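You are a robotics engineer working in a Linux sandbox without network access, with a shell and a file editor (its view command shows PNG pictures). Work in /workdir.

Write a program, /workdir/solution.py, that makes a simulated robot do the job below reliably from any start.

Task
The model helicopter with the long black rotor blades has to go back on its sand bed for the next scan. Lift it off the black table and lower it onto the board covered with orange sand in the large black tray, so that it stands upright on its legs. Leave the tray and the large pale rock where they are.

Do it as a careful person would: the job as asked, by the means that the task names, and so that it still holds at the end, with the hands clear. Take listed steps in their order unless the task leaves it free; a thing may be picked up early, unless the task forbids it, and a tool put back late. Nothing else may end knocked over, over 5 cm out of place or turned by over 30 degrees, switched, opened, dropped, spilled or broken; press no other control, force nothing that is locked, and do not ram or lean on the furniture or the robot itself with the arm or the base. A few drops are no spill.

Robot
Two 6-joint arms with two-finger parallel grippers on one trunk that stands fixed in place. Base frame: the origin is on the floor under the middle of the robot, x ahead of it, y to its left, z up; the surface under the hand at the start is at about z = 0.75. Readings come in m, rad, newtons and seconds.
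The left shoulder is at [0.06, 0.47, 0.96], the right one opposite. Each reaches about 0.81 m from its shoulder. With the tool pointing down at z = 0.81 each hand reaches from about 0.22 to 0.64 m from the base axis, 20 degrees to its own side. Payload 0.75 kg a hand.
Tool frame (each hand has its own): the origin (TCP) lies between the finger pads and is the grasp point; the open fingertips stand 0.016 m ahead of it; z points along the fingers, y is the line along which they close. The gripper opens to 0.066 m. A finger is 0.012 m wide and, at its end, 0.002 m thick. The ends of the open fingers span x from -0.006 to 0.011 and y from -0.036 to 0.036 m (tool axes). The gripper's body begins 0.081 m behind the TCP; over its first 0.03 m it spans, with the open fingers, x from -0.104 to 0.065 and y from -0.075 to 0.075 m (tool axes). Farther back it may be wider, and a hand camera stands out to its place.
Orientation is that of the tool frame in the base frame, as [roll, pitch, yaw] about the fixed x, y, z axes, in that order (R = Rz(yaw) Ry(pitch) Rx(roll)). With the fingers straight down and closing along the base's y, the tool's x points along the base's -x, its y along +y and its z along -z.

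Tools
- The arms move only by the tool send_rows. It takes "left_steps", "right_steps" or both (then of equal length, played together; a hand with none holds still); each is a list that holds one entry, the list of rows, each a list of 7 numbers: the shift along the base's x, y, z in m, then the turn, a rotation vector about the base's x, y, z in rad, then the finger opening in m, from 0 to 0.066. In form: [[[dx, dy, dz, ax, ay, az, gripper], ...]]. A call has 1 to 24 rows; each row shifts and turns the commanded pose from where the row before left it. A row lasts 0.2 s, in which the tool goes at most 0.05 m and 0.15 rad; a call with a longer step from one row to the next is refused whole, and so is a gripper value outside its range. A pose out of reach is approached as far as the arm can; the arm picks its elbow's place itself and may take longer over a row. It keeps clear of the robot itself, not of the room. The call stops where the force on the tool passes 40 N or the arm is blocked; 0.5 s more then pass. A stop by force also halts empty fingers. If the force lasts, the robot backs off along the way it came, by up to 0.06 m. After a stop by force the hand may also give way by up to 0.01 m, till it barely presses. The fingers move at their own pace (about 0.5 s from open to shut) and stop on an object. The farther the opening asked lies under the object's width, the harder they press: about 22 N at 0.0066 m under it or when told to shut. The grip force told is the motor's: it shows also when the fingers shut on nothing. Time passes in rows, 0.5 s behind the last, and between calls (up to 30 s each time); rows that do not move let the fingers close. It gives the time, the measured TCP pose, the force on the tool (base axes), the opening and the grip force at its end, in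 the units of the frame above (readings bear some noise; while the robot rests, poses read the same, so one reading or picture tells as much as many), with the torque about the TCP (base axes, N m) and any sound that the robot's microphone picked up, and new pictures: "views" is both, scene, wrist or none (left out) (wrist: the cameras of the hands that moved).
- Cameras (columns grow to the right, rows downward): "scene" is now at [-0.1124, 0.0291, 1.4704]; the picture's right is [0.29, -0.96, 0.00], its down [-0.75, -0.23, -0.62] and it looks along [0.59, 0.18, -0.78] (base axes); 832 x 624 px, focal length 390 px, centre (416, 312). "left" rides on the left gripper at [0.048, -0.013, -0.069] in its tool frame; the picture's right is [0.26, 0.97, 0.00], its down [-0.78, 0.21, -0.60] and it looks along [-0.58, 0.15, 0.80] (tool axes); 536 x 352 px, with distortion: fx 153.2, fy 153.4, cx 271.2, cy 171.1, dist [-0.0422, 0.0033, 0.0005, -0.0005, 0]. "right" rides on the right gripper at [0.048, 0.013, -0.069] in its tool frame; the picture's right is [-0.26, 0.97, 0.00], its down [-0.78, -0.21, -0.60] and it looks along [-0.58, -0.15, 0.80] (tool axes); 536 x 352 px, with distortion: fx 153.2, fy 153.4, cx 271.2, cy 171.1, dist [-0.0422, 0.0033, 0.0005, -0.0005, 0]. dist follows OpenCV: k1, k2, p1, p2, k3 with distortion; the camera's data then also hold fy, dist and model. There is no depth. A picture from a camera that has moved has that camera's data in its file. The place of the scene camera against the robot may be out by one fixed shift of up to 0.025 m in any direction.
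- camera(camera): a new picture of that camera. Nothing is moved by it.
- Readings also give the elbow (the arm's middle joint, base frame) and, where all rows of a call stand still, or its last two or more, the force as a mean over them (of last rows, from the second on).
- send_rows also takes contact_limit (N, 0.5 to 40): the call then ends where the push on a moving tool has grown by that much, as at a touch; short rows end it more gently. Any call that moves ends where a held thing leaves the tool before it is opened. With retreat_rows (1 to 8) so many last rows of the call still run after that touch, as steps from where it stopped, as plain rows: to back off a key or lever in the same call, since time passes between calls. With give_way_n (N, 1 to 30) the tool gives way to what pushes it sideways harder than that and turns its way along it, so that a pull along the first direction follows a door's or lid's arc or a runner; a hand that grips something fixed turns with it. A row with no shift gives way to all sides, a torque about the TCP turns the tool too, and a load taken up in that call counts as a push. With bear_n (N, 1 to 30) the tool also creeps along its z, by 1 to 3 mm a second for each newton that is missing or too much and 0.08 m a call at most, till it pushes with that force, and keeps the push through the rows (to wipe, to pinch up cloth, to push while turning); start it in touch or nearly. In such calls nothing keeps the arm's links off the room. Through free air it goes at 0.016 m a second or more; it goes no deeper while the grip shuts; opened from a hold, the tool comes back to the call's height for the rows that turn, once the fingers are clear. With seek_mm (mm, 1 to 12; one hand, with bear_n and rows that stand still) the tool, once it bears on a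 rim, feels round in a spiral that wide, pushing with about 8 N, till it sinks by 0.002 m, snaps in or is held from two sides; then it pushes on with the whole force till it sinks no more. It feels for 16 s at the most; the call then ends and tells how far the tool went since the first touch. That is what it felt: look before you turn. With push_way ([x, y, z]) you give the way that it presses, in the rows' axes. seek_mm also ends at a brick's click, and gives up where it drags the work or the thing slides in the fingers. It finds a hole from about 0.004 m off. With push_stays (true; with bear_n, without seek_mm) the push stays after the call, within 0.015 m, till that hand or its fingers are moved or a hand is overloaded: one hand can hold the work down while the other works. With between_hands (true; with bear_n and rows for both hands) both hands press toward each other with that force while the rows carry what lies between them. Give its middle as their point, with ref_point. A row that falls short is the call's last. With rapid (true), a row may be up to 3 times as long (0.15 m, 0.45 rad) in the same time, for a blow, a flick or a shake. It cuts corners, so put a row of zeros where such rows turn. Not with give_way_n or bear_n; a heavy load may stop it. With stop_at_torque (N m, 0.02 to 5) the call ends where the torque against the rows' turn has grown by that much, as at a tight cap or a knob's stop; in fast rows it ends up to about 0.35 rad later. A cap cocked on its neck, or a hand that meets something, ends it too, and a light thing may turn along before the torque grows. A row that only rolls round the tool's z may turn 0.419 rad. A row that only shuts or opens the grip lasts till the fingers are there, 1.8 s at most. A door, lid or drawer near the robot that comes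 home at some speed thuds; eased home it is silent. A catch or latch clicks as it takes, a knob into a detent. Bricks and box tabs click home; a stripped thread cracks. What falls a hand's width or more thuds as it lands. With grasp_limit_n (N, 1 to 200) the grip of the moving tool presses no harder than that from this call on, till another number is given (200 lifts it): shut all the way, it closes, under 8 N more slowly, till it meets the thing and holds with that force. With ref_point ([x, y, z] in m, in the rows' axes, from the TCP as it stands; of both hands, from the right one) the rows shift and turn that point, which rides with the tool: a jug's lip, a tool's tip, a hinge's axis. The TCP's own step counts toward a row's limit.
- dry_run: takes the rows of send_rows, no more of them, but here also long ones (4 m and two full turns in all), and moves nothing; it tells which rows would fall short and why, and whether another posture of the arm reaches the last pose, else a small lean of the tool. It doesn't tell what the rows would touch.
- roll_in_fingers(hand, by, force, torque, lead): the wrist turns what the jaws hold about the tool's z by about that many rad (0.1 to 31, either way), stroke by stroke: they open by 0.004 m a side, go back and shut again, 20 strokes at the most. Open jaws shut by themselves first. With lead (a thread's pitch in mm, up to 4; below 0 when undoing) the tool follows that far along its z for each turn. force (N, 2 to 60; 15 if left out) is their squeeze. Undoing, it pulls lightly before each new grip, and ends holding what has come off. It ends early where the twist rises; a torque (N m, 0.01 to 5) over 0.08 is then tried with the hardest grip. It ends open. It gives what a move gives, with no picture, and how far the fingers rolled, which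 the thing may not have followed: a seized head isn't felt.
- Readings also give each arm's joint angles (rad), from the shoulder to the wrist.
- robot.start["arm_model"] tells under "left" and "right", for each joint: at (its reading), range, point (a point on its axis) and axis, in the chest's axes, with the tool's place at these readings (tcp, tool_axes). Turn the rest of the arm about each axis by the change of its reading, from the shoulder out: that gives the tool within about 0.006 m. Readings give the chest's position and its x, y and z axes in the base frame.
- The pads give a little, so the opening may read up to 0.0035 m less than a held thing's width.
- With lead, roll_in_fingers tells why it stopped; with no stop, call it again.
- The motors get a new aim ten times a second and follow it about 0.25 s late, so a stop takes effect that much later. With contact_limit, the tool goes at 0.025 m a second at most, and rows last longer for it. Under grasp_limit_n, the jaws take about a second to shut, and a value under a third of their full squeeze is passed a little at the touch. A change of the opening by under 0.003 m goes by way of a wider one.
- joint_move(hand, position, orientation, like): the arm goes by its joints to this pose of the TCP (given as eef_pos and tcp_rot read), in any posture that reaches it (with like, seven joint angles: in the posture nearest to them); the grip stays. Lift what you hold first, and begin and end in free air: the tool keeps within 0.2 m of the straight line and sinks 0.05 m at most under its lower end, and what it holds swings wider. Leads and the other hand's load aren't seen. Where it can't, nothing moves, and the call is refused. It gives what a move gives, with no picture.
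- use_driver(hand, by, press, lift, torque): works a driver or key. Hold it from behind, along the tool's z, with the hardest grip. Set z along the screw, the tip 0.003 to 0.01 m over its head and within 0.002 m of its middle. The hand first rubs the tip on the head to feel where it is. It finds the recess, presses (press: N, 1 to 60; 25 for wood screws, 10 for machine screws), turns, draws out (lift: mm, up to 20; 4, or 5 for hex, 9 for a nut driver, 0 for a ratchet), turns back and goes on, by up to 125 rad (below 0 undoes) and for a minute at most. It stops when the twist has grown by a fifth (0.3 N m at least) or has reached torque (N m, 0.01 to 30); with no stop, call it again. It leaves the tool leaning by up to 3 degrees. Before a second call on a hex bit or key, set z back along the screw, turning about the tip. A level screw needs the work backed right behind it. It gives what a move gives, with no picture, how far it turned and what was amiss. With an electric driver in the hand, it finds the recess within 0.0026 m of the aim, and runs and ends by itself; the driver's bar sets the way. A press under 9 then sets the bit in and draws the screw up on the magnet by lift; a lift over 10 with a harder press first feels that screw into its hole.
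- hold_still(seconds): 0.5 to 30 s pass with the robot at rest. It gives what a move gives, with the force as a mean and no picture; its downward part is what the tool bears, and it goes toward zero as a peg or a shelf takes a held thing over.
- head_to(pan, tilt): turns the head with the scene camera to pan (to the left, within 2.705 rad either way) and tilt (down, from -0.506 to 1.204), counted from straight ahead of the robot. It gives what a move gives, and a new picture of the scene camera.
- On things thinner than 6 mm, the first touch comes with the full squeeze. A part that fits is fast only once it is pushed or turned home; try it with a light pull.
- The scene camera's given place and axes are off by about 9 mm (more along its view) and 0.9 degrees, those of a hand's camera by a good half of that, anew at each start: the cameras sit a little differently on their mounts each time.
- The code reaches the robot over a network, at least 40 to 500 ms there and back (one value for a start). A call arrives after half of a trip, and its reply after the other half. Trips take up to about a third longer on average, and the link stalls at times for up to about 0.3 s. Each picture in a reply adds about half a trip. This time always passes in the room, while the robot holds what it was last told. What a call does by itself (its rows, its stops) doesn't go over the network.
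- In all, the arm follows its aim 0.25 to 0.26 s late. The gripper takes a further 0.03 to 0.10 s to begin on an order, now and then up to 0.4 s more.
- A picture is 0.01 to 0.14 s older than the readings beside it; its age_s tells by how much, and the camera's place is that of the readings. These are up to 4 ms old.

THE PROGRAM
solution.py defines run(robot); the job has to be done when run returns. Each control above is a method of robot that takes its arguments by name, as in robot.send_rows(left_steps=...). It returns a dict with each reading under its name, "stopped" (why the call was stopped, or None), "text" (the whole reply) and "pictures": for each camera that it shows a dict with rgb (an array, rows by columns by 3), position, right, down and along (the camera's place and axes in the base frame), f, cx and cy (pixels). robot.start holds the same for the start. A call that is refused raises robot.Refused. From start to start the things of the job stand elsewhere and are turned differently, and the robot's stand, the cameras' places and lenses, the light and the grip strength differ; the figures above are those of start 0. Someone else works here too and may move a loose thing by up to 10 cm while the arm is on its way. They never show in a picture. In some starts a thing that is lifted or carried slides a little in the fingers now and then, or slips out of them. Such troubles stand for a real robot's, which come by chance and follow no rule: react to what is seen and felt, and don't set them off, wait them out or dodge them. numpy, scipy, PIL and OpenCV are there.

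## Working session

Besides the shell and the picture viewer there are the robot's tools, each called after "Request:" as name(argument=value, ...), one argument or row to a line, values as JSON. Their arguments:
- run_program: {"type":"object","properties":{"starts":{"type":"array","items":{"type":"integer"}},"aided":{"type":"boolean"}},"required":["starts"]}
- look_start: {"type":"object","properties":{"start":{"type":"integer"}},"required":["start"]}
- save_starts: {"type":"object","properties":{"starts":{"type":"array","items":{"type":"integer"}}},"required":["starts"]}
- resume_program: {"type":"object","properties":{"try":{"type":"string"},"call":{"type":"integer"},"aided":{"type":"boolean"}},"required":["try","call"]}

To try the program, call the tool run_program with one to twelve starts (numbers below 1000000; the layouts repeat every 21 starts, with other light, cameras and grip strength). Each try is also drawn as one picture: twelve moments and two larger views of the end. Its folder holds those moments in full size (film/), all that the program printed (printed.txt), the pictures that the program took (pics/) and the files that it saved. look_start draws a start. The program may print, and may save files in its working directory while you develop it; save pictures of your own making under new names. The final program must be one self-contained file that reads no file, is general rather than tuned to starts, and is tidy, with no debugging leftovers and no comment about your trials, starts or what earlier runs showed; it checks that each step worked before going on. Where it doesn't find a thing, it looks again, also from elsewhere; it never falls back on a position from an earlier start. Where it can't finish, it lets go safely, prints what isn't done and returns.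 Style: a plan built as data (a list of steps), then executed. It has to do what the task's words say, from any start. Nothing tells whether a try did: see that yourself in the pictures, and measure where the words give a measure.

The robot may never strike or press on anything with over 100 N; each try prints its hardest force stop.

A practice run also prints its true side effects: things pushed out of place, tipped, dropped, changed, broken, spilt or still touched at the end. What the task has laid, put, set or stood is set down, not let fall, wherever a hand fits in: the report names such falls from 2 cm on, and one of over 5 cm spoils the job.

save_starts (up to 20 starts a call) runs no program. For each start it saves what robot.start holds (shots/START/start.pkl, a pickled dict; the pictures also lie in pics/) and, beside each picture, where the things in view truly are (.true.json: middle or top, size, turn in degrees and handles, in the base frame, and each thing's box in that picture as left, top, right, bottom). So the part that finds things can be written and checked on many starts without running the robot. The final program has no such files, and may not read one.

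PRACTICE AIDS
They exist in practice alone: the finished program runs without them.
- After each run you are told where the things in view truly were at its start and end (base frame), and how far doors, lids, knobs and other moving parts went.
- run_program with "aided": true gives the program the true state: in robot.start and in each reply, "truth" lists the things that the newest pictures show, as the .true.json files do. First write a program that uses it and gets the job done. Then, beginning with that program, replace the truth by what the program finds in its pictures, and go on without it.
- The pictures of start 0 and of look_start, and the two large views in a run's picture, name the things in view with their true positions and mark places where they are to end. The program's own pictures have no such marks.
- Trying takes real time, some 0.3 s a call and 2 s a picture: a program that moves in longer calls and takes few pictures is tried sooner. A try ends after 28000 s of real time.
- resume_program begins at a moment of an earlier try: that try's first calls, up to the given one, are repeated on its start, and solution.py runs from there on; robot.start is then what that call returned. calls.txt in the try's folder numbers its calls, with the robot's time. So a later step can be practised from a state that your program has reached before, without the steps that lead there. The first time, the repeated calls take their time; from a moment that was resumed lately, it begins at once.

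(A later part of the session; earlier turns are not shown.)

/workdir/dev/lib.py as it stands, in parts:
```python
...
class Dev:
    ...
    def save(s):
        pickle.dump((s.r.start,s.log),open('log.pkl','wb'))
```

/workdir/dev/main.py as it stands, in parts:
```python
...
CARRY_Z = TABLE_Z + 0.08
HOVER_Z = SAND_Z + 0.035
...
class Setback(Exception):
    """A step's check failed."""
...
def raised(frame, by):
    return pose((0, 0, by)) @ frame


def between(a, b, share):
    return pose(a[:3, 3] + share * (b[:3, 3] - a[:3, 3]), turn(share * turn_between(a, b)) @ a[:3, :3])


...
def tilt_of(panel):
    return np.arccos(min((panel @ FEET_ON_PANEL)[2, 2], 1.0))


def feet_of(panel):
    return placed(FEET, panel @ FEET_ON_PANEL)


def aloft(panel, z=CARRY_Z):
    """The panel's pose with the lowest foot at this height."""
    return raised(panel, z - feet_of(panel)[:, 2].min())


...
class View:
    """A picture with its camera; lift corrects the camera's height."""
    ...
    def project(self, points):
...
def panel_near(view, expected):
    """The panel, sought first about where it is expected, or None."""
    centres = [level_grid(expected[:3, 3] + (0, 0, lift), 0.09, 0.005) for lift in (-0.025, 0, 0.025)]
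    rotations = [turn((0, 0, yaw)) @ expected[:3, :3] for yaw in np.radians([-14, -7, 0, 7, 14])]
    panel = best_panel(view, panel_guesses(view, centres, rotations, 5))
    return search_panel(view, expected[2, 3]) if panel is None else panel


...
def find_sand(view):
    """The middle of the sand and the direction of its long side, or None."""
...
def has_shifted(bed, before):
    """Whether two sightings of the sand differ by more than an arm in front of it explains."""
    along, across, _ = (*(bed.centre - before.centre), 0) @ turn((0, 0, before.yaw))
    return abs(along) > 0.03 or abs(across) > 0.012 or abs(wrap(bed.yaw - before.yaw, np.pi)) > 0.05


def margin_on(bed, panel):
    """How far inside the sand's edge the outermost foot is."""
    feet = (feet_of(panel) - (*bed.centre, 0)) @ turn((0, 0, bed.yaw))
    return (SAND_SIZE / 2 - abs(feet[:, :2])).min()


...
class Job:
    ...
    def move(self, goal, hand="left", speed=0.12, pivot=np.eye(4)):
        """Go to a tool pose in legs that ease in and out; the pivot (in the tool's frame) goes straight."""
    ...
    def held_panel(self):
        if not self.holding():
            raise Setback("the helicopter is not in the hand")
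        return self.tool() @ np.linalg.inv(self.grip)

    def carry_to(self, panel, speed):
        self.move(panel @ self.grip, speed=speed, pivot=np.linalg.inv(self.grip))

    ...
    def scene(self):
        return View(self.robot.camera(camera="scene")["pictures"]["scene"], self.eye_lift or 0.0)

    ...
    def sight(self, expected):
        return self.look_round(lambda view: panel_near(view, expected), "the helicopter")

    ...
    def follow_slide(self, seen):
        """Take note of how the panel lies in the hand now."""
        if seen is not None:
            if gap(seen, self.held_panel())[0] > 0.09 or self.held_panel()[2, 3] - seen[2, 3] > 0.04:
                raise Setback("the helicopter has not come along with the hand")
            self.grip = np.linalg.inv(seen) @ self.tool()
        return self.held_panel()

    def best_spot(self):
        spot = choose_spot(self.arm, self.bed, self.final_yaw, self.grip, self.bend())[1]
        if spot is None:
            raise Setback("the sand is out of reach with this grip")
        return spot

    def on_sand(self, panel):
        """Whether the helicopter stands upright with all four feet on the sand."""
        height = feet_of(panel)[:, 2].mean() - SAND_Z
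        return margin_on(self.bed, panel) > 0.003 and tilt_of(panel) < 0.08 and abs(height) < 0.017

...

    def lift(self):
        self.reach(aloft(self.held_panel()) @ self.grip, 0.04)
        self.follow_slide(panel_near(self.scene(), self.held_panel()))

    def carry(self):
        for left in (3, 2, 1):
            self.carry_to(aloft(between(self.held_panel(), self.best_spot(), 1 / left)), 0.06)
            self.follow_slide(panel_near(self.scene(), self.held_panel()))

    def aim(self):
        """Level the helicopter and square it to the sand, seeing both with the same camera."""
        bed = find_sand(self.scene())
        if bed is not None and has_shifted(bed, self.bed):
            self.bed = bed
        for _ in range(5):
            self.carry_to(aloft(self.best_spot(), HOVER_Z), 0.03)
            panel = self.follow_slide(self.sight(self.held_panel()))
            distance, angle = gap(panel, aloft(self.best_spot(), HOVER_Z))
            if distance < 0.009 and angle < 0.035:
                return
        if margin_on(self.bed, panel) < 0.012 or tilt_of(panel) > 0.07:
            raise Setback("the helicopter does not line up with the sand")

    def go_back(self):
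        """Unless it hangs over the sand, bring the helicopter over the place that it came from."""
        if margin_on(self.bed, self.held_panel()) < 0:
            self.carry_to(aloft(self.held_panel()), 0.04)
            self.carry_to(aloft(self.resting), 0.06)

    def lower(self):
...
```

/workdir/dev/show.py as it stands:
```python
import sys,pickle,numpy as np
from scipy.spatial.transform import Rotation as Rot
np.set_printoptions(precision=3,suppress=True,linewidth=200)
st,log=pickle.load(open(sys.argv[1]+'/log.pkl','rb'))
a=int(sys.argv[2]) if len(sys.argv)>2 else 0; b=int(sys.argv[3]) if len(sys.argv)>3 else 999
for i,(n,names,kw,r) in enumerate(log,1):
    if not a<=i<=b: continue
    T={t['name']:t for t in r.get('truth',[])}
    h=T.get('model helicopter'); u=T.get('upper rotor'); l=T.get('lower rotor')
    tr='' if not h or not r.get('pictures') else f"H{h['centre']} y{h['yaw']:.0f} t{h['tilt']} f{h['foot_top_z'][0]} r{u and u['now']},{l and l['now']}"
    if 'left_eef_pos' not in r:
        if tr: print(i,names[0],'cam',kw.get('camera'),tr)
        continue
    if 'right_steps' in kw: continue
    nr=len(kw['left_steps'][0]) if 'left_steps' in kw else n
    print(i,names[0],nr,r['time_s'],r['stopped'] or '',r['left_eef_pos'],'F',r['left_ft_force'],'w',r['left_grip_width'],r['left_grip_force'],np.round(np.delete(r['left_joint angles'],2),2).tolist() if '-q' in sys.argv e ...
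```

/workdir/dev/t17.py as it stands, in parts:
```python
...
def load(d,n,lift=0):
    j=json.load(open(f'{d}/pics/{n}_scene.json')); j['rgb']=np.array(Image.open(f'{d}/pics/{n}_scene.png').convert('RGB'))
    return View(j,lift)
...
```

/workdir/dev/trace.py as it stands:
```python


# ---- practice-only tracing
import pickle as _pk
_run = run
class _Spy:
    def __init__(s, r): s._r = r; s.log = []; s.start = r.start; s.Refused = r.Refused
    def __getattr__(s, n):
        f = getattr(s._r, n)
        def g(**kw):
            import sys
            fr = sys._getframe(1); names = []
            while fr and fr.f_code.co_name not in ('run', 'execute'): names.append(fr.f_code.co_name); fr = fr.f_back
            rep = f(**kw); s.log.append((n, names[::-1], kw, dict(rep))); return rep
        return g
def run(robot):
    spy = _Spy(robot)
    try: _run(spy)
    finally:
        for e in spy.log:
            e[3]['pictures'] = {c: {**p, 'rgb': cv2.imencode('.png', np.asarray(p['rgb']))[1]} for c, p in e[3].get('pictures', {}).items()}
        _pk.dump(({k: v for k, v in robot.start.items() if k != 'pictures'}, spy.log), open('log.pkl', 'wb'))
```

Request:
run_program(
  starts=[19954,10511,14715],
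  aided=true,
)

```text
start 19954: the program ran to its end; ended at 114 s after 64 calls; force stops 3, the hardest at 40 N; side effects: none; picture: runs/021_start19954/film.png
truly, at the start (base frame, m): model helicopter middle [0.533, 0.289, 0.869], turned -32.0 degrees; sandy wooden board top [0.557, -0.144, 0.767], turned -91.0 degrees; upper rotor middle [0.543, 0.293, 0.927], turned to 0.0 degrees (shut 0.0, open 360.0); lower rotor middle [0.539, 0.291, 0.897], turned to -0.0 degrees (shut 0.0, open 360.0); tape strip middle [0.279, -0.025, 0.75], turned -90.0 degrees; tape strip middle [0.363, 0.067, 0.75], turned 0.0 degrees; lens flap middle [0.299, -0.391, 0.9], turned to 170.0 degrees (shut 0.0, open 170.0); wooden board middle [0.557, -0.144, 0.768], turned -91.0 degrees; black tray middle [0.557, -0.144, 0.772], turned -91.0 degrees; zoom ring middle [0.308, -0.44, 0.8], turned to 0.0 degrees (shut 0.0, open 70.0); shutter button middle [0.35, -0.475, 0.839], slid to -0.0 (shut 0.0, open 0.002); battery lid middle [0.383, -0.48, 0.827], turned to -0.0 degrees (shut 0.0, open 110.0); battery lid latch middle [0.404, -0.469, 0.806], slid to 0.0 (shut 0.0, open 0.014); camera middle [0.326, -0.462, 0.804], turned -170.0 degrees; camera power switch middle [0.358, -0.51, 0.843], slid to 0.0 (shut 0.0, open 0.01); mode dial middle [0.28, -0.512, 0.844], turned to 0.0 degrees (shut 0.0, open 120.0)
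truly, at the end (base frame, m): model helicopter middle [0.533, -0.134, 0.893], turned -88.0 degrees; lens flap middle [0.299, -0.391, 0.9], turned to 170.0 degrees (shut 0.0, open 170.0); mode dial middle [0.28, -0.512, 0.844], turned to 0.0 degrees (shut 0.0, open 120.0); camera power switch middle [0.358, -0.51, 0.843], slid to 0.0 (shut 0.0, open 0.01); shutter button middle [0.35, -0.475, 0.839], slid to -0.0 (shut 0.0, open 0.002); battery lid middle [0.383, -0.48, 0.827], turned to -0.0 degrees (shut 0.0, open 110.0); camera middle [0.326, -0.462, 0.804], turned -170.0 degrees; zoom ring middle [0.308, -0.44, 0.8], turned to 0.0 degrees (shut 0.0, open 70.0)
truly, parts that move: upper rotor turns from 0 (shut) to 360 (open) degrees: 0 at the start, -2.1 to 0.4 on the way, -1.8 at the end; lower rotor turns from 0 (shut) to 360 (open) degrees: -0 at the start, -0.2 to 2.2 on the way, 1.9 at the end; lens flap turns from 0 (shut) to 170 (open) degrees: 170 at the start, 170 to 170 on the way, 170 at the end; zoom ring turns from 0 (shut) to 70 (open) degrees: 0 at the start, 0 to 0 on the way, 0 at the end; shutter button slides from 0 (shut) to 2 (open) mm: -0 at the start, -0 to -0 on the way, -0 at the end; battery lid turns from 0 (shut) to 110 (open) degrees: -0 at the start, -0 to -0 on the way, -0 at the end; battery lid latch slides from 0 (shut) to 14 (open) mm: 0 at the start, 0 to 0 on the way, 0 at the end; camera power switch slides from 0 (shut) to 10 (open) mm: 0 at the start, 0 to 0 on the way, 0 at the end
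Could not square it to the sand: the left hand stopped in row 4 (left hand): the force on the tool passed its limit at 40 N (the readings are from after the stop); the commanded pose is now the measured one
Could not lift it: the left hand stopped in row 5 (left hand): the force on the tool passed its limit at 40 N (the readings are from after the stop); the commanded pose is now the measured one
Could not carry it over the tray: the left hand stopped in row 3 (left hand): the force on the tool passed its limit at 40 N (the readings are from after the stop); the commanded pose is now the measured one
Done: it stands with its feet 24 mm inside the sand's edge, leaning by 0.6 degrees.

start 10511: the program ran to its end; ended at 112 s after 49 calls; force stops 0; side effects: none; picture: runs/021_start10511/film.png
truly, at the start (base frame, m): model helicopter middle [0.493, 0.307, 0.87], turned 180.0 degrees; sandy wooden board top [0.607, -0.044, 0.767], turned -91.0 degrees; upper rotor middle [0.486, 0.299, 0.928], turned to 0.0 degrees (shut 0.0, open 360.0); lower rotor middle [0.489, 0.302, 0.897], turned to -0.0 degrees (shut 0.0, open 360.0); lens flap middle [0.349, -0.291, 0.9], turned to 170.0 degrees (shut 0.0, open 170.0); tape strip middle [0.329, 0.075, 0.75], turned -90.0 degrees; tape strip middle [0.413, 0.167, 0.75], turned 0.0 degrees; zoom ring middle [0.358, -0.34, 0.8], turned to 0.0 degrees (shut 0.0, open 70.0); wooden board middle [0.607, -0.044, 0.768], turned -91.0 degrees; black tray middle [0.607, -0.044, 0.772], turned -91.0 degrees; shutter button middle [0.4, -0.375, 0.839], slid to -0.0 (shut 0.0, open 0.002); battery lid middle [0.433, -0.38, 0.827], turned to -0.0 degrees (shut 0.0, open 110.0); camera middle [0.376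, -0.362, 0.804], turned -170.0 degrees; battery lid latch middle [0.454, -0.369, 0.806], slid to 0.0 (shut 0.0, open 0.014); mode dial middle [0.33, -0.412, 0.844], turned to 0.0 degrees (shut 0.0, open 120.0); camera power switch middle [0.408, -0.41, 0.843], slid to 0.0 (shut 0.0, open 0.01)
truly, at the end (base frame, m): model helicopter middle [0.608, -0.045, 0.892], turned -180.0 degrees; sandy wooden board top [0.607, -0.044, 0.767], turned -91.0 degrees; mode dial middle [0.33, -0.412, 0.844], turned to 0.0 degrees (shut 0.0, open 120.0); lens flap middle [0.349, -0.291, 0.9], turned to 170.0 degrees (shut 0.0, open 170.0); camera power switch middle [0.408, -0.41, 0.843], slid to 0.0 (shut 0.0, open 0.01); shutter button middle [0.4, -0.375, 0.839], slid to -0.0 (shut 0.0, open 0.002); battery lid middle [0.433, -0.38, 0.827], turned to -0.0 degrees (shut 0.0, open 110.0); camera middle [0.376, -0.362, 0.804], turned -170.0 degrees; zoom ring middle [0.358, -0.34, 0.8], turned to 0.0 degrees (shut 0.0, open 70.0)
truly, parts that move: upper rotor turns from 0 (shut) to 360 (open) degrees: 0 at the start, -35.8 to 0 on the way, -28.6 at the end; lower rotor turns from 0 (shut) to 360 (open) degrees: -0 at the start, -5.3 to 0.3 on the way, -3.2 at the end; lens flap turns from 0 (shut) to 170 (open) degrees: 170 at the start, 170 to 170 on the way, 170 at the end; zoom ring turns from 0 (shut) to 70 (open) degrees: 0 at the start, 0 to 0 on the way, 0 at the end; shutter button slides from 0 (shut) to 2 (open) mm: -0 at the start, -0 to -0 on the way, -0 at the end; battery lid turns from 0 (shut) to 110 (open) degrees: -0 at the start, -0 to -0 on the way, -0 at the end; battery lid latch slides from 0 (shut) to 14 (open) mm: 0 at the start, 0 to 0 on the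 way, 0 at the end; mode dial turns from 0 (shut) to 120 (open) degrees: 0 at the start, 0 to 0 on the way, 0 at the end
Done: it stands with its feet 38 mm inside the sand's edge, leaning by 0.9 degrees.

start 14715: the program ran to its end; ended at 106 s after 49 calls; force stops 0; side effects: none; picture: runs/021_start14715/film.png
truly, at the start (base frame, m): model helicopter middle [0.557, 0.335, 0.869], turned 132.0 degrees; sandy wooden board top [0.557, -0.094, 0.767], turned -91.0 degrees; upper rotor middle [0.546, 0.334, 0.927], turned to 0.0 degrees (shut 0.0, open 360.0); lens flap middle [0.299, -0.341, 0.9], turned to 170.0 degrees (shut 0.0, open 170.0); lower rotor middle [0.55, 0.335, 0.897], turned to -0.0 degrees (shut 0.0, open 360.0); tape strip middle [0.279, 0.025, 0.75], turned -90.0 degrees; wooden board middle [0.557, -0.094, 0.768], turned -91.0 degrees; black tray middle [0.557, -0.094, 0.772], turned -91.0 degrees; tape strip middle [0.363, 0.117, 0.75], turned 0.0 degrees; zoom ring middle [0.308, -0.39, 0.8], turned to 0.0 degrees (shut 0.0, open 70.0); shutter button middle [0.35, -0.425, 0.839], slid to -0.0 (shut 0.0, open 0.002); battery lid middle [0.383, -0.43, 0.827], turned to -0.0 degrees (shut 0.0, open 110.0); battery lid latch middle [0.404, -0.419, 0.806], slid to 0.0 (shut 0.0, open 0.014); camera middle [0.326, -0.412, 0.804], turned -170.0 degrees; camera power switch middle [0.358, -0.46, 0.843], slid to 0.0 (shut 0.0, open 0.01); mode dial middle [0.28, -0.462, 0.844], turned to 0.0 degrees (shut 0.0, open 120.0)
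truly, at the end (base frame, m): model helicopter middle [0.556, -0.094, 0.894], turned 89.0 degrees; sandy wooden board top [0.557, -0.094, 0.767], turned -91.0 degrees; lens flap middle [0.299, -0.341, 0.9], turned to 170.0 degrees (shut 0.0, open 170.0); mode dial middle [0.28, -0.462, 0.844], turned to 0.0 degrees (shut 0.0, open 120.0); camera power switch middle [0.358, -0.46, 0.843], slid to 0.0 (shut 0.0, open 0.01); shutter button middle [0.35, -0.425, 0.839], slid to -0.0 (shut 0.0, open 0.002); battery lid middle [0.383, -0.43, 0.827], turned to -0.0 degrees (shut 0.0, open 110.0); camera middle [0.326, -0.412, 0.804], turned -170.0 degrees; zoom ring middle [0.308, -0.39, 0.8], turned to 0.0 degrees (shut 0.0, open 70.0)
truly, parts that move: upper rotor turns from 0 (shut) to 360 (open) degrees: 0 at the start, -3.1 to 0 on the way, -3 at the end; lens flap turns from 0 (shut) to 170 (open) degrees: 170 at the start, 170 to 170 on the way, 170 at the end; lower rotor turns from 0 (shut) to 360 (open) degrees: -0 at the start, -0 to 3.2 on the way, 3.2 at the end; zoom ring turns from 0 (shut) to 70 (open) degrees: 0 at the start, 0 to 0 on the way, 0 at the end; shutter button slides from 0 (shut) to 2 (open) mm: -0 at the start, -0 to -0 on the way, -0 at the end; battery lid turns from 0 (shut) to 110 (open) degrees: -0 at the start, -0 to -0 on the way, -0 at the end; battery lid latch slides from 0 (shut) to 14 (open) mm: 0 at the start, 0 to 0 on the way, 0 at the end; camera power switch slides from 0 (shut) to 10 (open) mm: 0 at the start, 0 to 0 on the way, 0 at the end
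Done: it stands with its feet 38 mm inside the sand's edge, leaning by 2.0 degrees.
```

```bash
cd /workdir; python dev/show.py runs/021_start19954 18 42 -q | sed 's/stopped in row \([0-9]\).*measured one/STOP\1/' | cut -c1-200; echo; python dev/show.py runs/021_start10511 7 30 -q | cut -c1-190
```

```text
18 pinch 4 37.5  [0.5107, 0.3143, 0.9843] F [-5.6, 3.7, 0.5] w 0.0027 28.0 [0.46, 0.16, 2.35, 0.39, -0.88, -1.73] 
19 lift 12 40.5  [0.5124, 0.3133, 1.0628] F [0.4, -0.5, -14.8] w 0.0027 27.5 [0.46, -0.05, 2.26, 0.55, -0.61, -1.94] 
20 lift cam scene H[0.54, 0.294, 0.958] y-31 t2 f0.831 r0.4,-0.2
21 carry 14 44.4  [0.5139, 0.1741, 1.064] F [-13.0, 9.5, -4.5] w 0.0027 28.0 [0.63, 0.11, 2.03, 0.34, -0.48, -1.77] 
22 carry cam scene H[0.532, 0.145, 0.957] y-49 t1 f0.835 r0.1,0.1
23 carry 14 48.6  [0.5212, 0.0306, 1.0557] F [-13.3, 14.0, -3.7] w 0.0027 27.6 [0.74, 0.39, 1.63, -0.24, -0.33, -1.26] 
24 carry cam scene H[0.527, -0.004, 0.946] y-69 t1 f0.824 r-1.0,1.1
25 carry 13 52.6  [0.5352, -0.1083, 1.0544] F [-17.2, 17.4, 0.8] w 0.0027 27.8 [0.79, 0.83, 0.87, -1.54, -0.36, 0.03] 
26 carry cam scene H[0.528, -0.146, 0.94] y-87 t1 f0.816 r-2.0,2.1
27 aim cam scene H[0.529, -0.146, 0.94] y-87 t1 f0.817 r-2.0,2.1
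28 aim 10 56.4  [0.5373, -0.0997, 1.0318] F [19.4, -22.7, -10.9] w 0.0027 27.7 [0.77, 0.84, 0.95, -1.36, -0.4, -0.17] 
29 aim cam scene H[0.53, -0.137, 0.917] y-88 t1 f0.795 r-2.0,2.2
30 aim 4 58.8 STOP4 [0.5385, -0.0981, 1.0304] F [0.9, 0.2, -0.9] w 0.0027 28.8 [0.77, 0.83, 0.96, -1.34, -0.39, -0.2] 
31 lift 6 60.6  [0.5417, -0.1014, 1.0601] F [0.9, -0.3, -11.7] w 0.0027 27.6 [0.77, 0.83, 0.85, -1.63, -0.39, 0.11] 
32 lift 5 62.1 STOP5 [0.5408, -0.1003, 1.0489] F [-7.0, 6.1, -1.6] w 0.0027 28.0 [0.77, 0.83, 0.87, -1.61, -0.38, 0.09] 
33 lift 5 63.7  [0.5438, -0.1023, 1.0854] F [-7.3, 5.6, -8.2] w 0.0027 27.7 [0.77, 0.83, 0.76, -1.83, -0.4, 0.33] 
34 lift 6 65.5  [0.5409, -0.1013, 1.0614] F [21.2, -21.4, -10.3] w 0.0027 28.0 [0.77, 0.83, 0.83, -1.78, -0.4, 0.26] 
35 lift 3 66.7  [0.5428, -0.1012, 1.0724] F [8.3, -8.8, -11.0] w 0.0027 27.8 [0.77, 0.83, 0.79, -1.84, -0.4, 0.34] 
36 lift cam scene H[0.535, -0.134, 0.956] y-87 t3 f0.827 r-2.0,2.2
37 carry 5 69.1  [0.5415, -0.1008, 1.065] F [27.4, -25.4, -13.4] w 0.0027 28.1 [0.77, 0.83, 0.83, -1.74, -0.39, 0.23] 
38 carry cam scene H[0.534, -0.135, 0.949] y-88 t3 f0.821 r-2.0,2.2
39 carry 5 71.0 STOP3 [0.541, -0.1006, 1.0613] F [-7.0, 6.5, -1.0] w 0.0027 28.2 [0.77, 0.83, 0.84, -1.72, -0.39, 0.2] 
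40 lower 3 72.1  [0.5406, -0.1007, 1.0599] F [4.9, -4.4, 1.2] w 0.0027 28.2 [0.77, 0.83, 0.85, -1.68, -0.39, 0.16] 
41 lower 3 73.3  [0.5401, -0.1006, 1.0555] F [3.5, -2.7, 2.1] w 0.0027 27.6 [0.77, 0.83, 0.87, -1.63, -0.39, 0.11] 
42 lower 3 74.6  [0.5394, -0.1001, 1.05] F [0.0, 0.6, 1.6] w 0.0027 28.4 [0.77, 0.83, 0.88, -1.59, -0.39, 0.07] 

7 measure joint_move 21.2  [0.4443, 0.4141, 1.1232] F [1.7, 2.3, 5.4] w 0.038 0.0 [-0.38, 0.15, 1.84, 1.48, 1.77, 2.7] 
8 measure 4 23.1  [0.4678, 0.4103, 1.0905] F [-12.8, -4.5, -1.2] w 0.038 0.0 [-0.35, 0.24, 1.79, 1.42, 1.7, 2.61] 
9 measure cam left H[0.493, 0.307, 0.87] y180 t0 f0.75 r0.0,-0.0
10 measure 4 26.4  [0.4806, 0.4114, 1.0977] F [-11.8, -2.0, -0.3] w 0.038 0.1 [-0.34, 0.26, 1.73, 1.43, 1.68, 2.55] 
11 measure cam left H[0.493, 0.307, 0.87] y180 t0 f0.75 r0.0,-0.0
12 measure cam scene H[0.493, 0.307, 0.87] y180 t0 f0.75 r0.0,-0.0
13 sink 11 32.6  [0.4558, 0.4129, 0.9924] F [3.1, 0.8, 4.1] w 0.038 0.1 [-0.37, 0.38, 1.95, 1.38, 1.64, 2.2] 
14 sink cam scene H[0.493, 0.307, 0.87] y180 t0 f0.75 r0.0,-0.0
15 pinch 10 37.2  [0.4617, 0.3459, 0.9849] F [12.1, 3.9, -7.1] w 0.038 0.1 [-0.18, 0.29, 2.15, 1.66, 1.4, 2.08] 
16 pinch cam scene H[0.493, 0.307, 0.87] y180 t0 f0.75 r0.0,-0.0
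17 pinch 4 42.7  [0.46, 0.3455, 0.9828] F [9.3, 3.3, -1.0] w 0.0027 32.5 [-0.18, 0.29, 2.15, 1.65, 1.39, 2.08] 
18 lift 12 46.2  [0.4646, 0.3459, 1.0606] F [0.5, -1.4, -13.8] w 0.0027 32.9 [-0.18, 0.12, 2.06, 1.6, 1.37, 2.36] 
19 lift 2 47.7  [0.4599, 0.3452, 1.0651] F [15.4, 0.8, -7.4] w 0.0027 33.1 [-0.18, 0.09, 2.08, 1.59, 1.37, 2.36] 
20 lift cam scene H[0.488, 0.306, 0.956] y176 t2 f0.831 r-35.7,-5.1
21 carry 12 52.6  [0.4976, 0.2302, 1.0597] F [-14.1, 4.4, -3.2] w 0.0027 33.1 [0.15, 0.2, 1.95, 1.79, 1.08, 2.34] 
22 carry cam scene H[0.523, 0.189, 0.95] y173 t3 f0.822 r-29.4,-2.4
23 carry 12 57.8  [0.5382, 0.1145, 1.0587] F [-15.0, 8.4, -2.5] w 0.0027 32.2 [0.42, 0.38, 1.68, 2.0, 0.8, 2.3] 
24 carry cam scene H[0.569, 0.073, 0.949] y176 t2 f0.824 r-29.2,-2.6
25 carry 12 63.2  [0.5795, -0.0008, 1.0517] F [-16.1, 14.3, -1.4] w 0.0027 33.4 [0.61, 0.67, 1.23, 2.09, 0.54, 2.34] 
26 carry cam scene H[0.614, -0.043, 0.943] y-180 t1 f0.821 r-29.2,-2.6
27 aim cam scene H[0.614, -0.043, 0.943] y-180 t1 f0.821 r-29.2,-2.6
28 aim 5 67.7  [0.5775, -0.0012, 1.0365] F [3.0, -2.3, 2.3] w 0.0027 33.2 [0.61, 0.69, 1.26, 2.16, 0.56, 2.26] 
29 aim cam scene H[0.611, -0.044, 0.927] y-180 t1 f0.807 r-29.1,-2.7
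30 lower 3 70.5  [0.5761, -0.0015, 1.03] F [0.4, -1.5, 1.5] w 0.0027 32.7 [0.61, 0.69, 1.27, 2.18, 0.57, 2.25] 
```

```bash
cd /workdir; python - <<'E'
import sys,pickle; sys.path.insert(0,'dev')
from main import *
from PIL import Image
st,log=pickle.load(open('runs/021_start10511/log.pkl','rb')); ims=[]
for i in (14,16,20,22):
    r=log[i-1][3]; p=r['pictures']['scene']; rgb=cv2.imdecode(p['rgb'],1); v=View({**p,'rgb':rgb})
    c=v.project(np.array([0.49,0.31,0.95])).astype(int)
    im=rgb[c[1]-100:c[1]+130,c[0]-190:c[0]+170]; im=(255*(im/255.)**0.55).astype(np.uint8)
    ims.append(cv2.resize(im,None,fx=1.9,fy=1.9,interpolation=cv2.INTER_CUBIC))
    print(i,[(t['name'],t['box']) for t in r['truth'] if 'rotor' in t['name']])
Image.fromarray(np.vstack([np.hstack(ims[:2]),np.hstack(ims[2:])])).save('pics/t28.png')
E
grep -H "upper rotor" runs/*/printed.txt 2>/dev/null | head -1
python - <<'E'
import pickle,glob
for d in sorted(glob.glob('/workdir/runs/0[012]*_*/log.pkl')):
    if d.split('/')[3]<'007': continue
    st,log=pickle.load(open(d,'rb')); last=(0,0)
    for i,(n,names,kw,r) in enumerate(log,1):
        T={t['name']:t for t in r.get('truth',[])}
        if r.get('pictures') and 'upper rotor' in T and 'lower rotor' in T:
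            now=(T['upper rotor']['now'],T['lower rotor']['now'])
            if max(abs(now[0]-last[0]),abs(now[1]-last[1]))>7: print(d.split('/')[3],i,names[0],last,now)
            last=now
E
```

```text
runs/002_start2/printed.txt:{'stopped': None, 'text': 'left hand would fall short: row 2 (row 2: the arm is stretched; short by 0.167 m and 0.0 rad; no clear posture reaches the last pose from here)', 'left hand would fall short': 'row 2 (row 2: the arm is stretched; short by 0.167 m and 0.0 rad; no clear posture reaches the last pose from here)', 'truth': [{'name': 'model helicopter', 'centre': [0.49, 0.31, 0.869], 'size': [0.263, 0.263, 0.239], 'yaw': -89.0, 'tilt': 0, 'foot_top_z': [0.75, 0.989]}, {'name': 'upper rotor', 'centre': [0.498, 0.303, 0.927], 'moves': 'turns', 'axis': [-0.11, 0.09, -0.99], 'pivot': [0.498, 0.303, 0.927], 'now': 114.2, 'shut_open': [0.0, 360.0]}, {'name': 'lower rotor', 'centre': [0.495, 0.306, 0.897], 'moves': 'turns', 'axis': [0.11, -0.09, 0.99], 'pivot': [0.495, 0.306, 0.897], 'now': 0.1, 'shut_open': [0.0, 360.0]}, {'name': 'tape strip', 'centre': [0.329, 0.025, 0.75], 'size': [0.152, 0.038, 0.001], 'yaw': -90.0, 'tilt': 0, 'foot_top_z': [0.75, 0.751]}, {'name': 'tape strip', 'centre': [0.413, 0.117, 0.75], 'size': [0.205, 0.032, 0.001], 'yaw': 0.0, 'tilt': 0, 'foot_top_z': [0.75, 0.751]}, {'name': 'wooden board', 'centre': [0.607, -0.094, 0.768], 'size': [0.372, 0.498, 0.028], 'yaw': -91.0, 'tilt': 0, 'foot_top_z': [0.754, 0.782]}, {'name': 'black tray', 'centre': [0.607, -0.094, 0.772], 'size': [0.386, 0.512, 0.043], 'yaw': -91.0, 'tilt': 0, 'foot_top_z': [0.75, 0.794]}, {'name': 'lens flap', 'centre': [0.349, -0.341, 0.9], 'handles': [[0.349, -0.34, 0.936]], 'moves': 'turns', 'axis': [0.98, 0.17, 0.0], 'pivot': [0.35, -0.346, 0.853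], 'now': 170.0, 'shut_open': [0.0, 170.0]}], 'pictures': {}}
007_start0 49 inspect (0.4, -0.3) (-32.8, -0.5)
007_start13 19 pinch (0.0, -0.0) (19.6, -0.0)
007_start13 23 lift (19.6, -0.0) (32.9, -0.2)
008_start15 39 lift (0.0, -0.0) (24.3, 33.0)
008_start19 99 clear_view (2.3, -2.3) (23.4, -92.8)
009_start18 23 lift (-0.2, -0.3) (-26.2, -22.9)
011_start10 27 carry (0.7, 1.6) (9.7, 10.0)
011_start4 25 carry (0.0, -0.0) (17.3, 27.6)
011_start8 27 carry (-0.5, 0.7) (-9.7, 17.8)
012_start0 26 carry (0.1, -0.0) (-129.8, 40.2)
012_start10 28 carry (1.1, -1.1) (0.9, 7.1)
012_start8 27 carry (-0.6, 0.8) (-12.9, 20.5)
021_start10511 20 lift (0.0, -0.0) (-35.7, -5.1)Traceback (most recent call last):
  File "<stdin>", line 10, in <module>
KeyError: 'box'
```

View /workdir/pics/t28.png

```text
The path /workdir/pics/t28.png does not exist. Please provide a valid path.
```

```bash
cd /workdir; python - <<'E'
import sys,pickle; sys.path.insert(0,'dev')
from main import *
from PIL import Image
st,log=pickle.load(open('runs/021_start10511/log.pkl','rb')); ims=[]
for i in (14,16,20,22):
    r=log[i-1][3]; p=r['pictures']['scene']; rgb=cv2.imdecode(p['rgb'],1); v=View({**p,'rgb':rgb})
    c=v.project(np.array([0.49,0.31,0.95])).astype(int)
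    im=rgb[c[1]-100:c[1]+130,c[0]-190:c[0]+170]; im=(255*(im/255.)**0.55).astype(np.uint8)
    ims.append(cv2.resize(im,None,fx=1.8,fy=1.8,interpolation=cv2.INTER_CUBIC))
Image.fromarray(np.vstack([np.hstack(ims[:2]),np.hstack(ims[2:])])).save('pics/t28.png')
E
```

```text
(no output)
```

View /workdir/pics/t28.png

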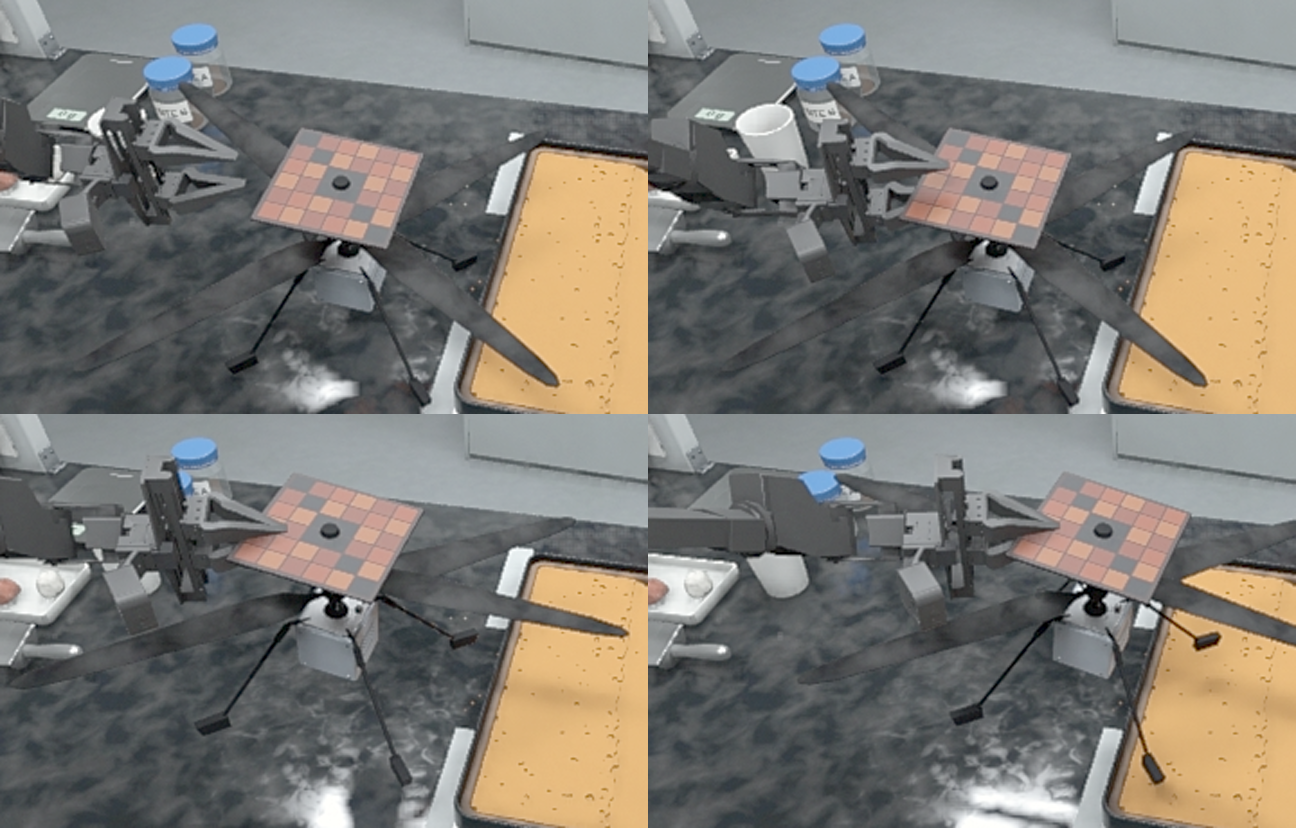

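```bash
cd /workdir; cat > dev/probe1.py <<'E'
import pickle
MODE = 0
def run(robot):
    def look(tag):
        T = {t['name']: t for t in robot.camera(camera='scene')['truth']}; h = T['model helicopter']
        print(tag, h['centre'], h['yaw'], h['tilt'], T['upper rotor']['now'], T['lower rotor']['now'])
    if MODE == 0:
        robot.send_rows(left_steps=[[[0]*6+[0.0]]*4])
    else:
        robot.send_rows(left_steps=[[[0]*6+[w] for w in (0.03,0.026,0.022,0.018,0.014,0.010,0.006,0.002,0,0,0)]])
    look('shut'); robot.hold_still(seconds=2); look('waited')
    for k in range(3):
        robot.send_rows(left_steps=[[[0,0,0.006,0,0,0,0.0]]*4]); look('up%d' % k)
E
cp dev/probe1.py solution.py
```

```text
(no output)
```

Request:
resume_program(
  try="runs/021_start10511",
  call=16,
  aided=true,
)

```text
start 10511: the program ran to its end; ended at 52 s after 10 calls; force stops 0; side effects: helicopter is still touched; lower rotor is still touched; picture: runs/022_start10511/film.png
truly, at the start (base frame, m): model helicopter middle [0.493, 0.307, 0.87], turned 180.0 degrees; sandy wooden board top [0.607, -0.044, 0.767], turned -91.0 degrees; upper rotor middle [0.486, 0.299, 0.928], turned to 0.0 degrees (shut 0.0, open 360.0); lower rotor middle [0.489, 0.302, 0.897], turned to -0.0 degrees (shut 0.0, open 360.0); lens flap middle [0.349, -0.291, 0.9], turned to 170.0 degrees (shut 0.0, open 170.0); tape strip middle [0.329, 0.075, 0.75], turned -90.0 degrees; tape strip middle [0.413, 0.167, 0.75], turned 0.0 degrees; zoom ring middle [0.358, -0.34, 0.8], turned to 0.0 degrees (shut 0.0, open 70.0); wooden board middle [0.607, -0.044, 0.768], turned -91.0 degrees; black tray middle [0.607, -0.044, 0.772], turned -91.0 degrees; shutter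 button middle [0.4, -0.375, 0.839], slid to -0.0 (shut 0.0, open 0.002); battery lid middle [0.433, -0.38, 0.827], turned to -0.0 degrees (shut 0.0, open 110.0); camera middle [0.376, -0.362, 0.804], turned -170.0 degrees; battery lid latch middle [0.454, -0.369, 0.806], slid to 0.0 (shut 0.0, open 0.014); mode dial middle [0.33, -0.412, 0.844], turned to 0.0 degrees (shut 0.0, open 120.0); camera power switch middle [0.408, -0.41, 0.843], slid to 0.0 (shut 0.0, open 0.01)
truly, at the end (base frame, m): model helicopter middle [0.488, 0.306, 0.94], turned 177.0 degrees; sandy wooden board top [0.607, -0.044, 0.767], turned -91.0 degrees; upper rotor middle [0.482, 0.297, 0.998], turned to -34.9 degrees (shut 0.0, open 360.0); lower rotor middle [0.484, 0.3, 0.967], turned to -17.9 degrees (shut 0.0, open 360.0); mode dial middle [0.33, -0.412, 0.844], turned to 0.0 degrees (shut 0.0, open 120.0); tape strip middle [0.413, 0.167, 0.75], turned 0.0 degrees; lens flap middle [0.349, -0.291, 0.9], turned to 170.0 degrees (shut 0.0, open 170.0); camera power switch middle [0.408, -0.41, 0.843], slid to 0.0 (shut 0.0, open 0.01); shutter button middle [0.4, -0.375, 0.839], slid to -0.0 (shut 0.0, open 0.002); battery lid middle [0.433, -0.38, 0.827], turned to -0.0 degrees (shut 0.0, open 110.0); camera middle [0.376, -0.362, 0.804], turned -170.0 degrees; zoom ring middle [0.358, -0.34, 0.8], turned to 0.0 degrees (shut 0.0, open 70.0); tape strip middle [0.329, 0.075, 0.75], turned -90.0 degrees
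truly, parts that move: upper rotor turns from 0 (shut) to 360 (open) degrees: 0 at the start, -34.9 to 0 on the way, -34.9 at the end; lower rotor turns from 0 (shut) to 360 (open) degrees: -0 at the start, -17.9 to 0.3 on the way, -17.9 at the end; lens flap turns from 0 (shut) to 170 (open) degrees: 170 at the start, 170 to 170 on the way, 170 at the end; zoom ring turns from 0 (shut) to 70 (open) degrees: 0 at the start, 0 to 0 on the way, 0 at the end; shutter button slides from 0 (shut) to 2 (open) mm: -0 at the start, -0 to -0 on the way, -0 at the end; battery lid turns from 0 (shut) to 110 (open) degrees: -0 at the start, -0 to -0 on the way, -0 at the end; battery lid latch slides from 0 (shut) to 14 (open) mm: 0 at the start, 0 to 0 on the way, 0 at the end; mode dial turns from 0 (shut) to 120 (open) degrees: 0 at the start, 0 to 0 on the way, 0 at the end
shut [0.49, 0.309, 0.876] 180.0 2 -0.4 0.2
waited [0.489, 0.308, 0.875] 179.0 2 -0.4 0.2
up0 [0.487, 0.307, 0.893] 180.0 2 -0.4 0.2
up1 [0.483, 0.317, 0.913] 178.0 7 -12.4 -8.0
up2 [0.488, 0.306, 0.939] 177.0 2 -34.9 -17.9
```

```bash
cd /workdir; ls runs/022_start10511/pics | grep scene.png | tr '\n' ' '; python - <<'E'
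import sys,json,glob; sys.path.insert(0,'dev')
from main import *
from PIL import Image
fs=sorted(glob.glob('runs/022_start10511/pics/*_scene.png'))[-4:]; ims=[]
for f in fs:
    rgb=np.array(Image.open(f).convert('RGB')); v=View({**json.load(open(f[:-3]+'json')),'rgb':rgb})
    c=v.project(np.array([0.37,0.17,0.77])).astype(int)
    im=rgb[c[1]-45:c[1]+40,c[0]-35:c[0]+35]; im=(255*(im/255.)**0.6).astype(np.uint8)
    ims.append(cv2.resize(im,None,fx=4.5,fy=4.5,interpolation=cv2.INTER_CUBIC))
Image.fromarray(np.hstack(ims)).save('pics/t29.png')
E
```

```text
022_scene.png 024_scene.png 026_scene.png 028_scene.png 030_scene.png 032_scene.png 
```

View /workdir/pics/t29.png

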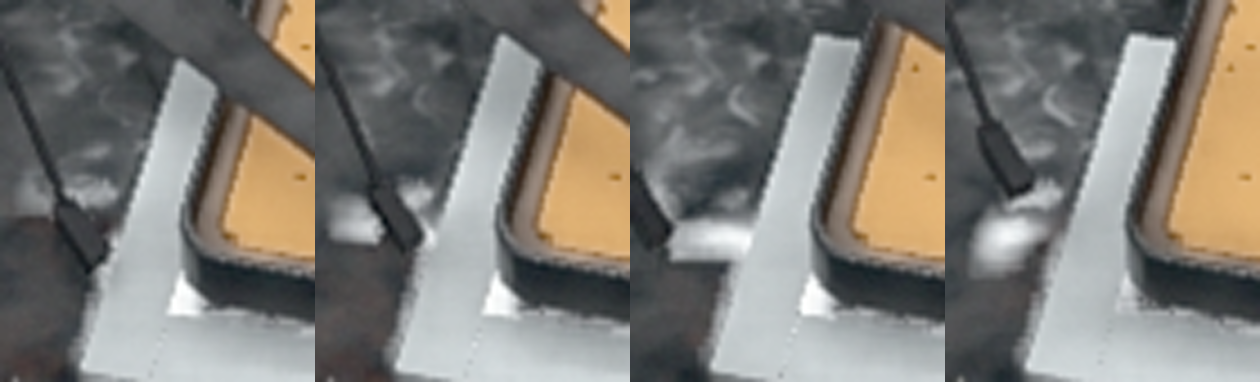

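```bash
cd /workdir; python - <<'E'
s=open('dev/main.py').read()
old=s[s.index('    def lift(self):'):s.index('    def go_back(self):')]
new='''    def lift(self):
        for _ in range(3):
            self.move(aloft(self.held_panel()) @ self.grip, speed=0.04)
            panel = self.follow_slide(panel_near(self.scene(), self.held_panel()))
            if feet_of(panel)[:, 2].min() > CARRY_Z - 0.015:
                return
        raise Setback("its feet do not rise above the tray's rim")

    def carry(self):
        for left in (3, 2, 1):
            if not self.lined_up(self.held_panel()):
                self.carry_to(aloft(between(self.held_panel(), self.best_spot(), 1 / left)), 0.06)
                self.follow_slide(panel_near(self.scene(), self.held_panel()))

    def aim(self):
        """Level the helicopter and square it to the sand, seeing both with the same camera."""
        bed = find_sand(self.scene())
        if bed is not None and has_shifted(bed, self.bed):
            self.bed = bed
        goal = raised(self.held_panel(), HOVER_Z - CARRY_Z)
        for _ in range(5):
            self.carry_to(goal if self.lined_up(goal) else aloft(self.best_spot(), HOVER_Z), 0.03)
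            goal = panel = self.follow_slide(self.sight(self.held_panel()))
            if self.lined_up(panel):
                return
        if margin_on(self.bed, panel) < 0.012 or tilt_of(panel) > 0.07:
            raise Setback("the helicopter does not line up with the sand")

'''
new=new.replace('''        goal = raised(self.held_panel(), HOVER_Z - CARRY_Z)
        for _ in range(5):
            self.carry_to(goal if self.lined_up(goal) else aloft(self.best_spot(), HOVER_Z), 0.03)
            goal = panel = self.follow_slide(self.sight(self.held_panel()))
''','''        panel = self.held_panel()
        for _ in range(5):
            self.carry_to(aloft(panel if self.lined_up(panel) else self.best_spot(), HOVER_Z), 0.03)
            panel = self.follow_slide(self.sight(self.held_panel()))
''')
s=s.replace(old,new)
s=s.replace('''    def on_sand(self, panel):''','''    def lined_up(self, panel):
        """Whether the helicopter hangs level over the sand's middle, with room round its feet."""
        off = np.linalg.norm(feet_of(panel).mean(0)[:2] - self.bed.centre)
        return margin_on(self.bed, panel) > 0.018 and off < 0.07 and tilt_of(panel) < 0.035

    def on_sand(self, panel):''')
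open('dev/main.py','w').write(s)
E
diff dev/main_v3.py dev/main.py; cat dev/main.py dev/trace.py > solution.py
```

```text
593a594,598
>     def lined_up(self, panel):
>         """Whether the helicopter hangs level over the sand's middle, with room round its feet."""
>         off = np.linalg.norm(feet_of(panel).mean(0)[:2] - self.bed.centre)
>         return margin_on(self.bed, panel) > 0.018 and off < 0.07 and tilt_of(panel) < 0.035
> 
674,675c679,684
<         self.reach(aloft(self.held_panel()) @ self.grip, 0.04)
<         self.follow_slide(panel_near(self.scene(), self.held_panel()))
---
>         for _ in range(3):
>             self.move(aloft(self.held_panel()) @ self.grip, speed=0.04)
>             panel = self.follow_slide(panel_near(self.scene(), self.held_panel()))
>             if feet_of(panel)[:, 2].min() > CARRY_Z - 0.015:
>                 return
>         raise Setback("its feet do not rise above the tray's rim")
679,680c688,690
<             self.carry_to(aloft(between(self.held_panel(), self.best_spot(), 1 / left)), 0.06)
<             self.follow_slide(panel_near(self.scene(), self.held_panel()))
---
>             if not self.lined_up(self.held_panel()):
>                 self.carry_to(aloft(between(self.held_panel(), self.best_spot(), 1 / left)), 0.06)
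>                 self.follow_slide(panel_near(self.scene(), self.held_panel()))
686a697
>         panel = self.held_panel()
688c699
<             self.carry_to(aloft(self.best_spot(), HOVER_Z), 0.03)
---
>             self.carry_to(aloft(panel if self.lined_up(panel) else self.best_spot(), HOVER_Z), 0.03)
690,691c701
<             distance, angle = gap(panel, aloft(self.best_spot(), HOVER_Z))
<             if distance < 0.009 and angle < 0.035:
---
>             if self.lined_up(panel):
```

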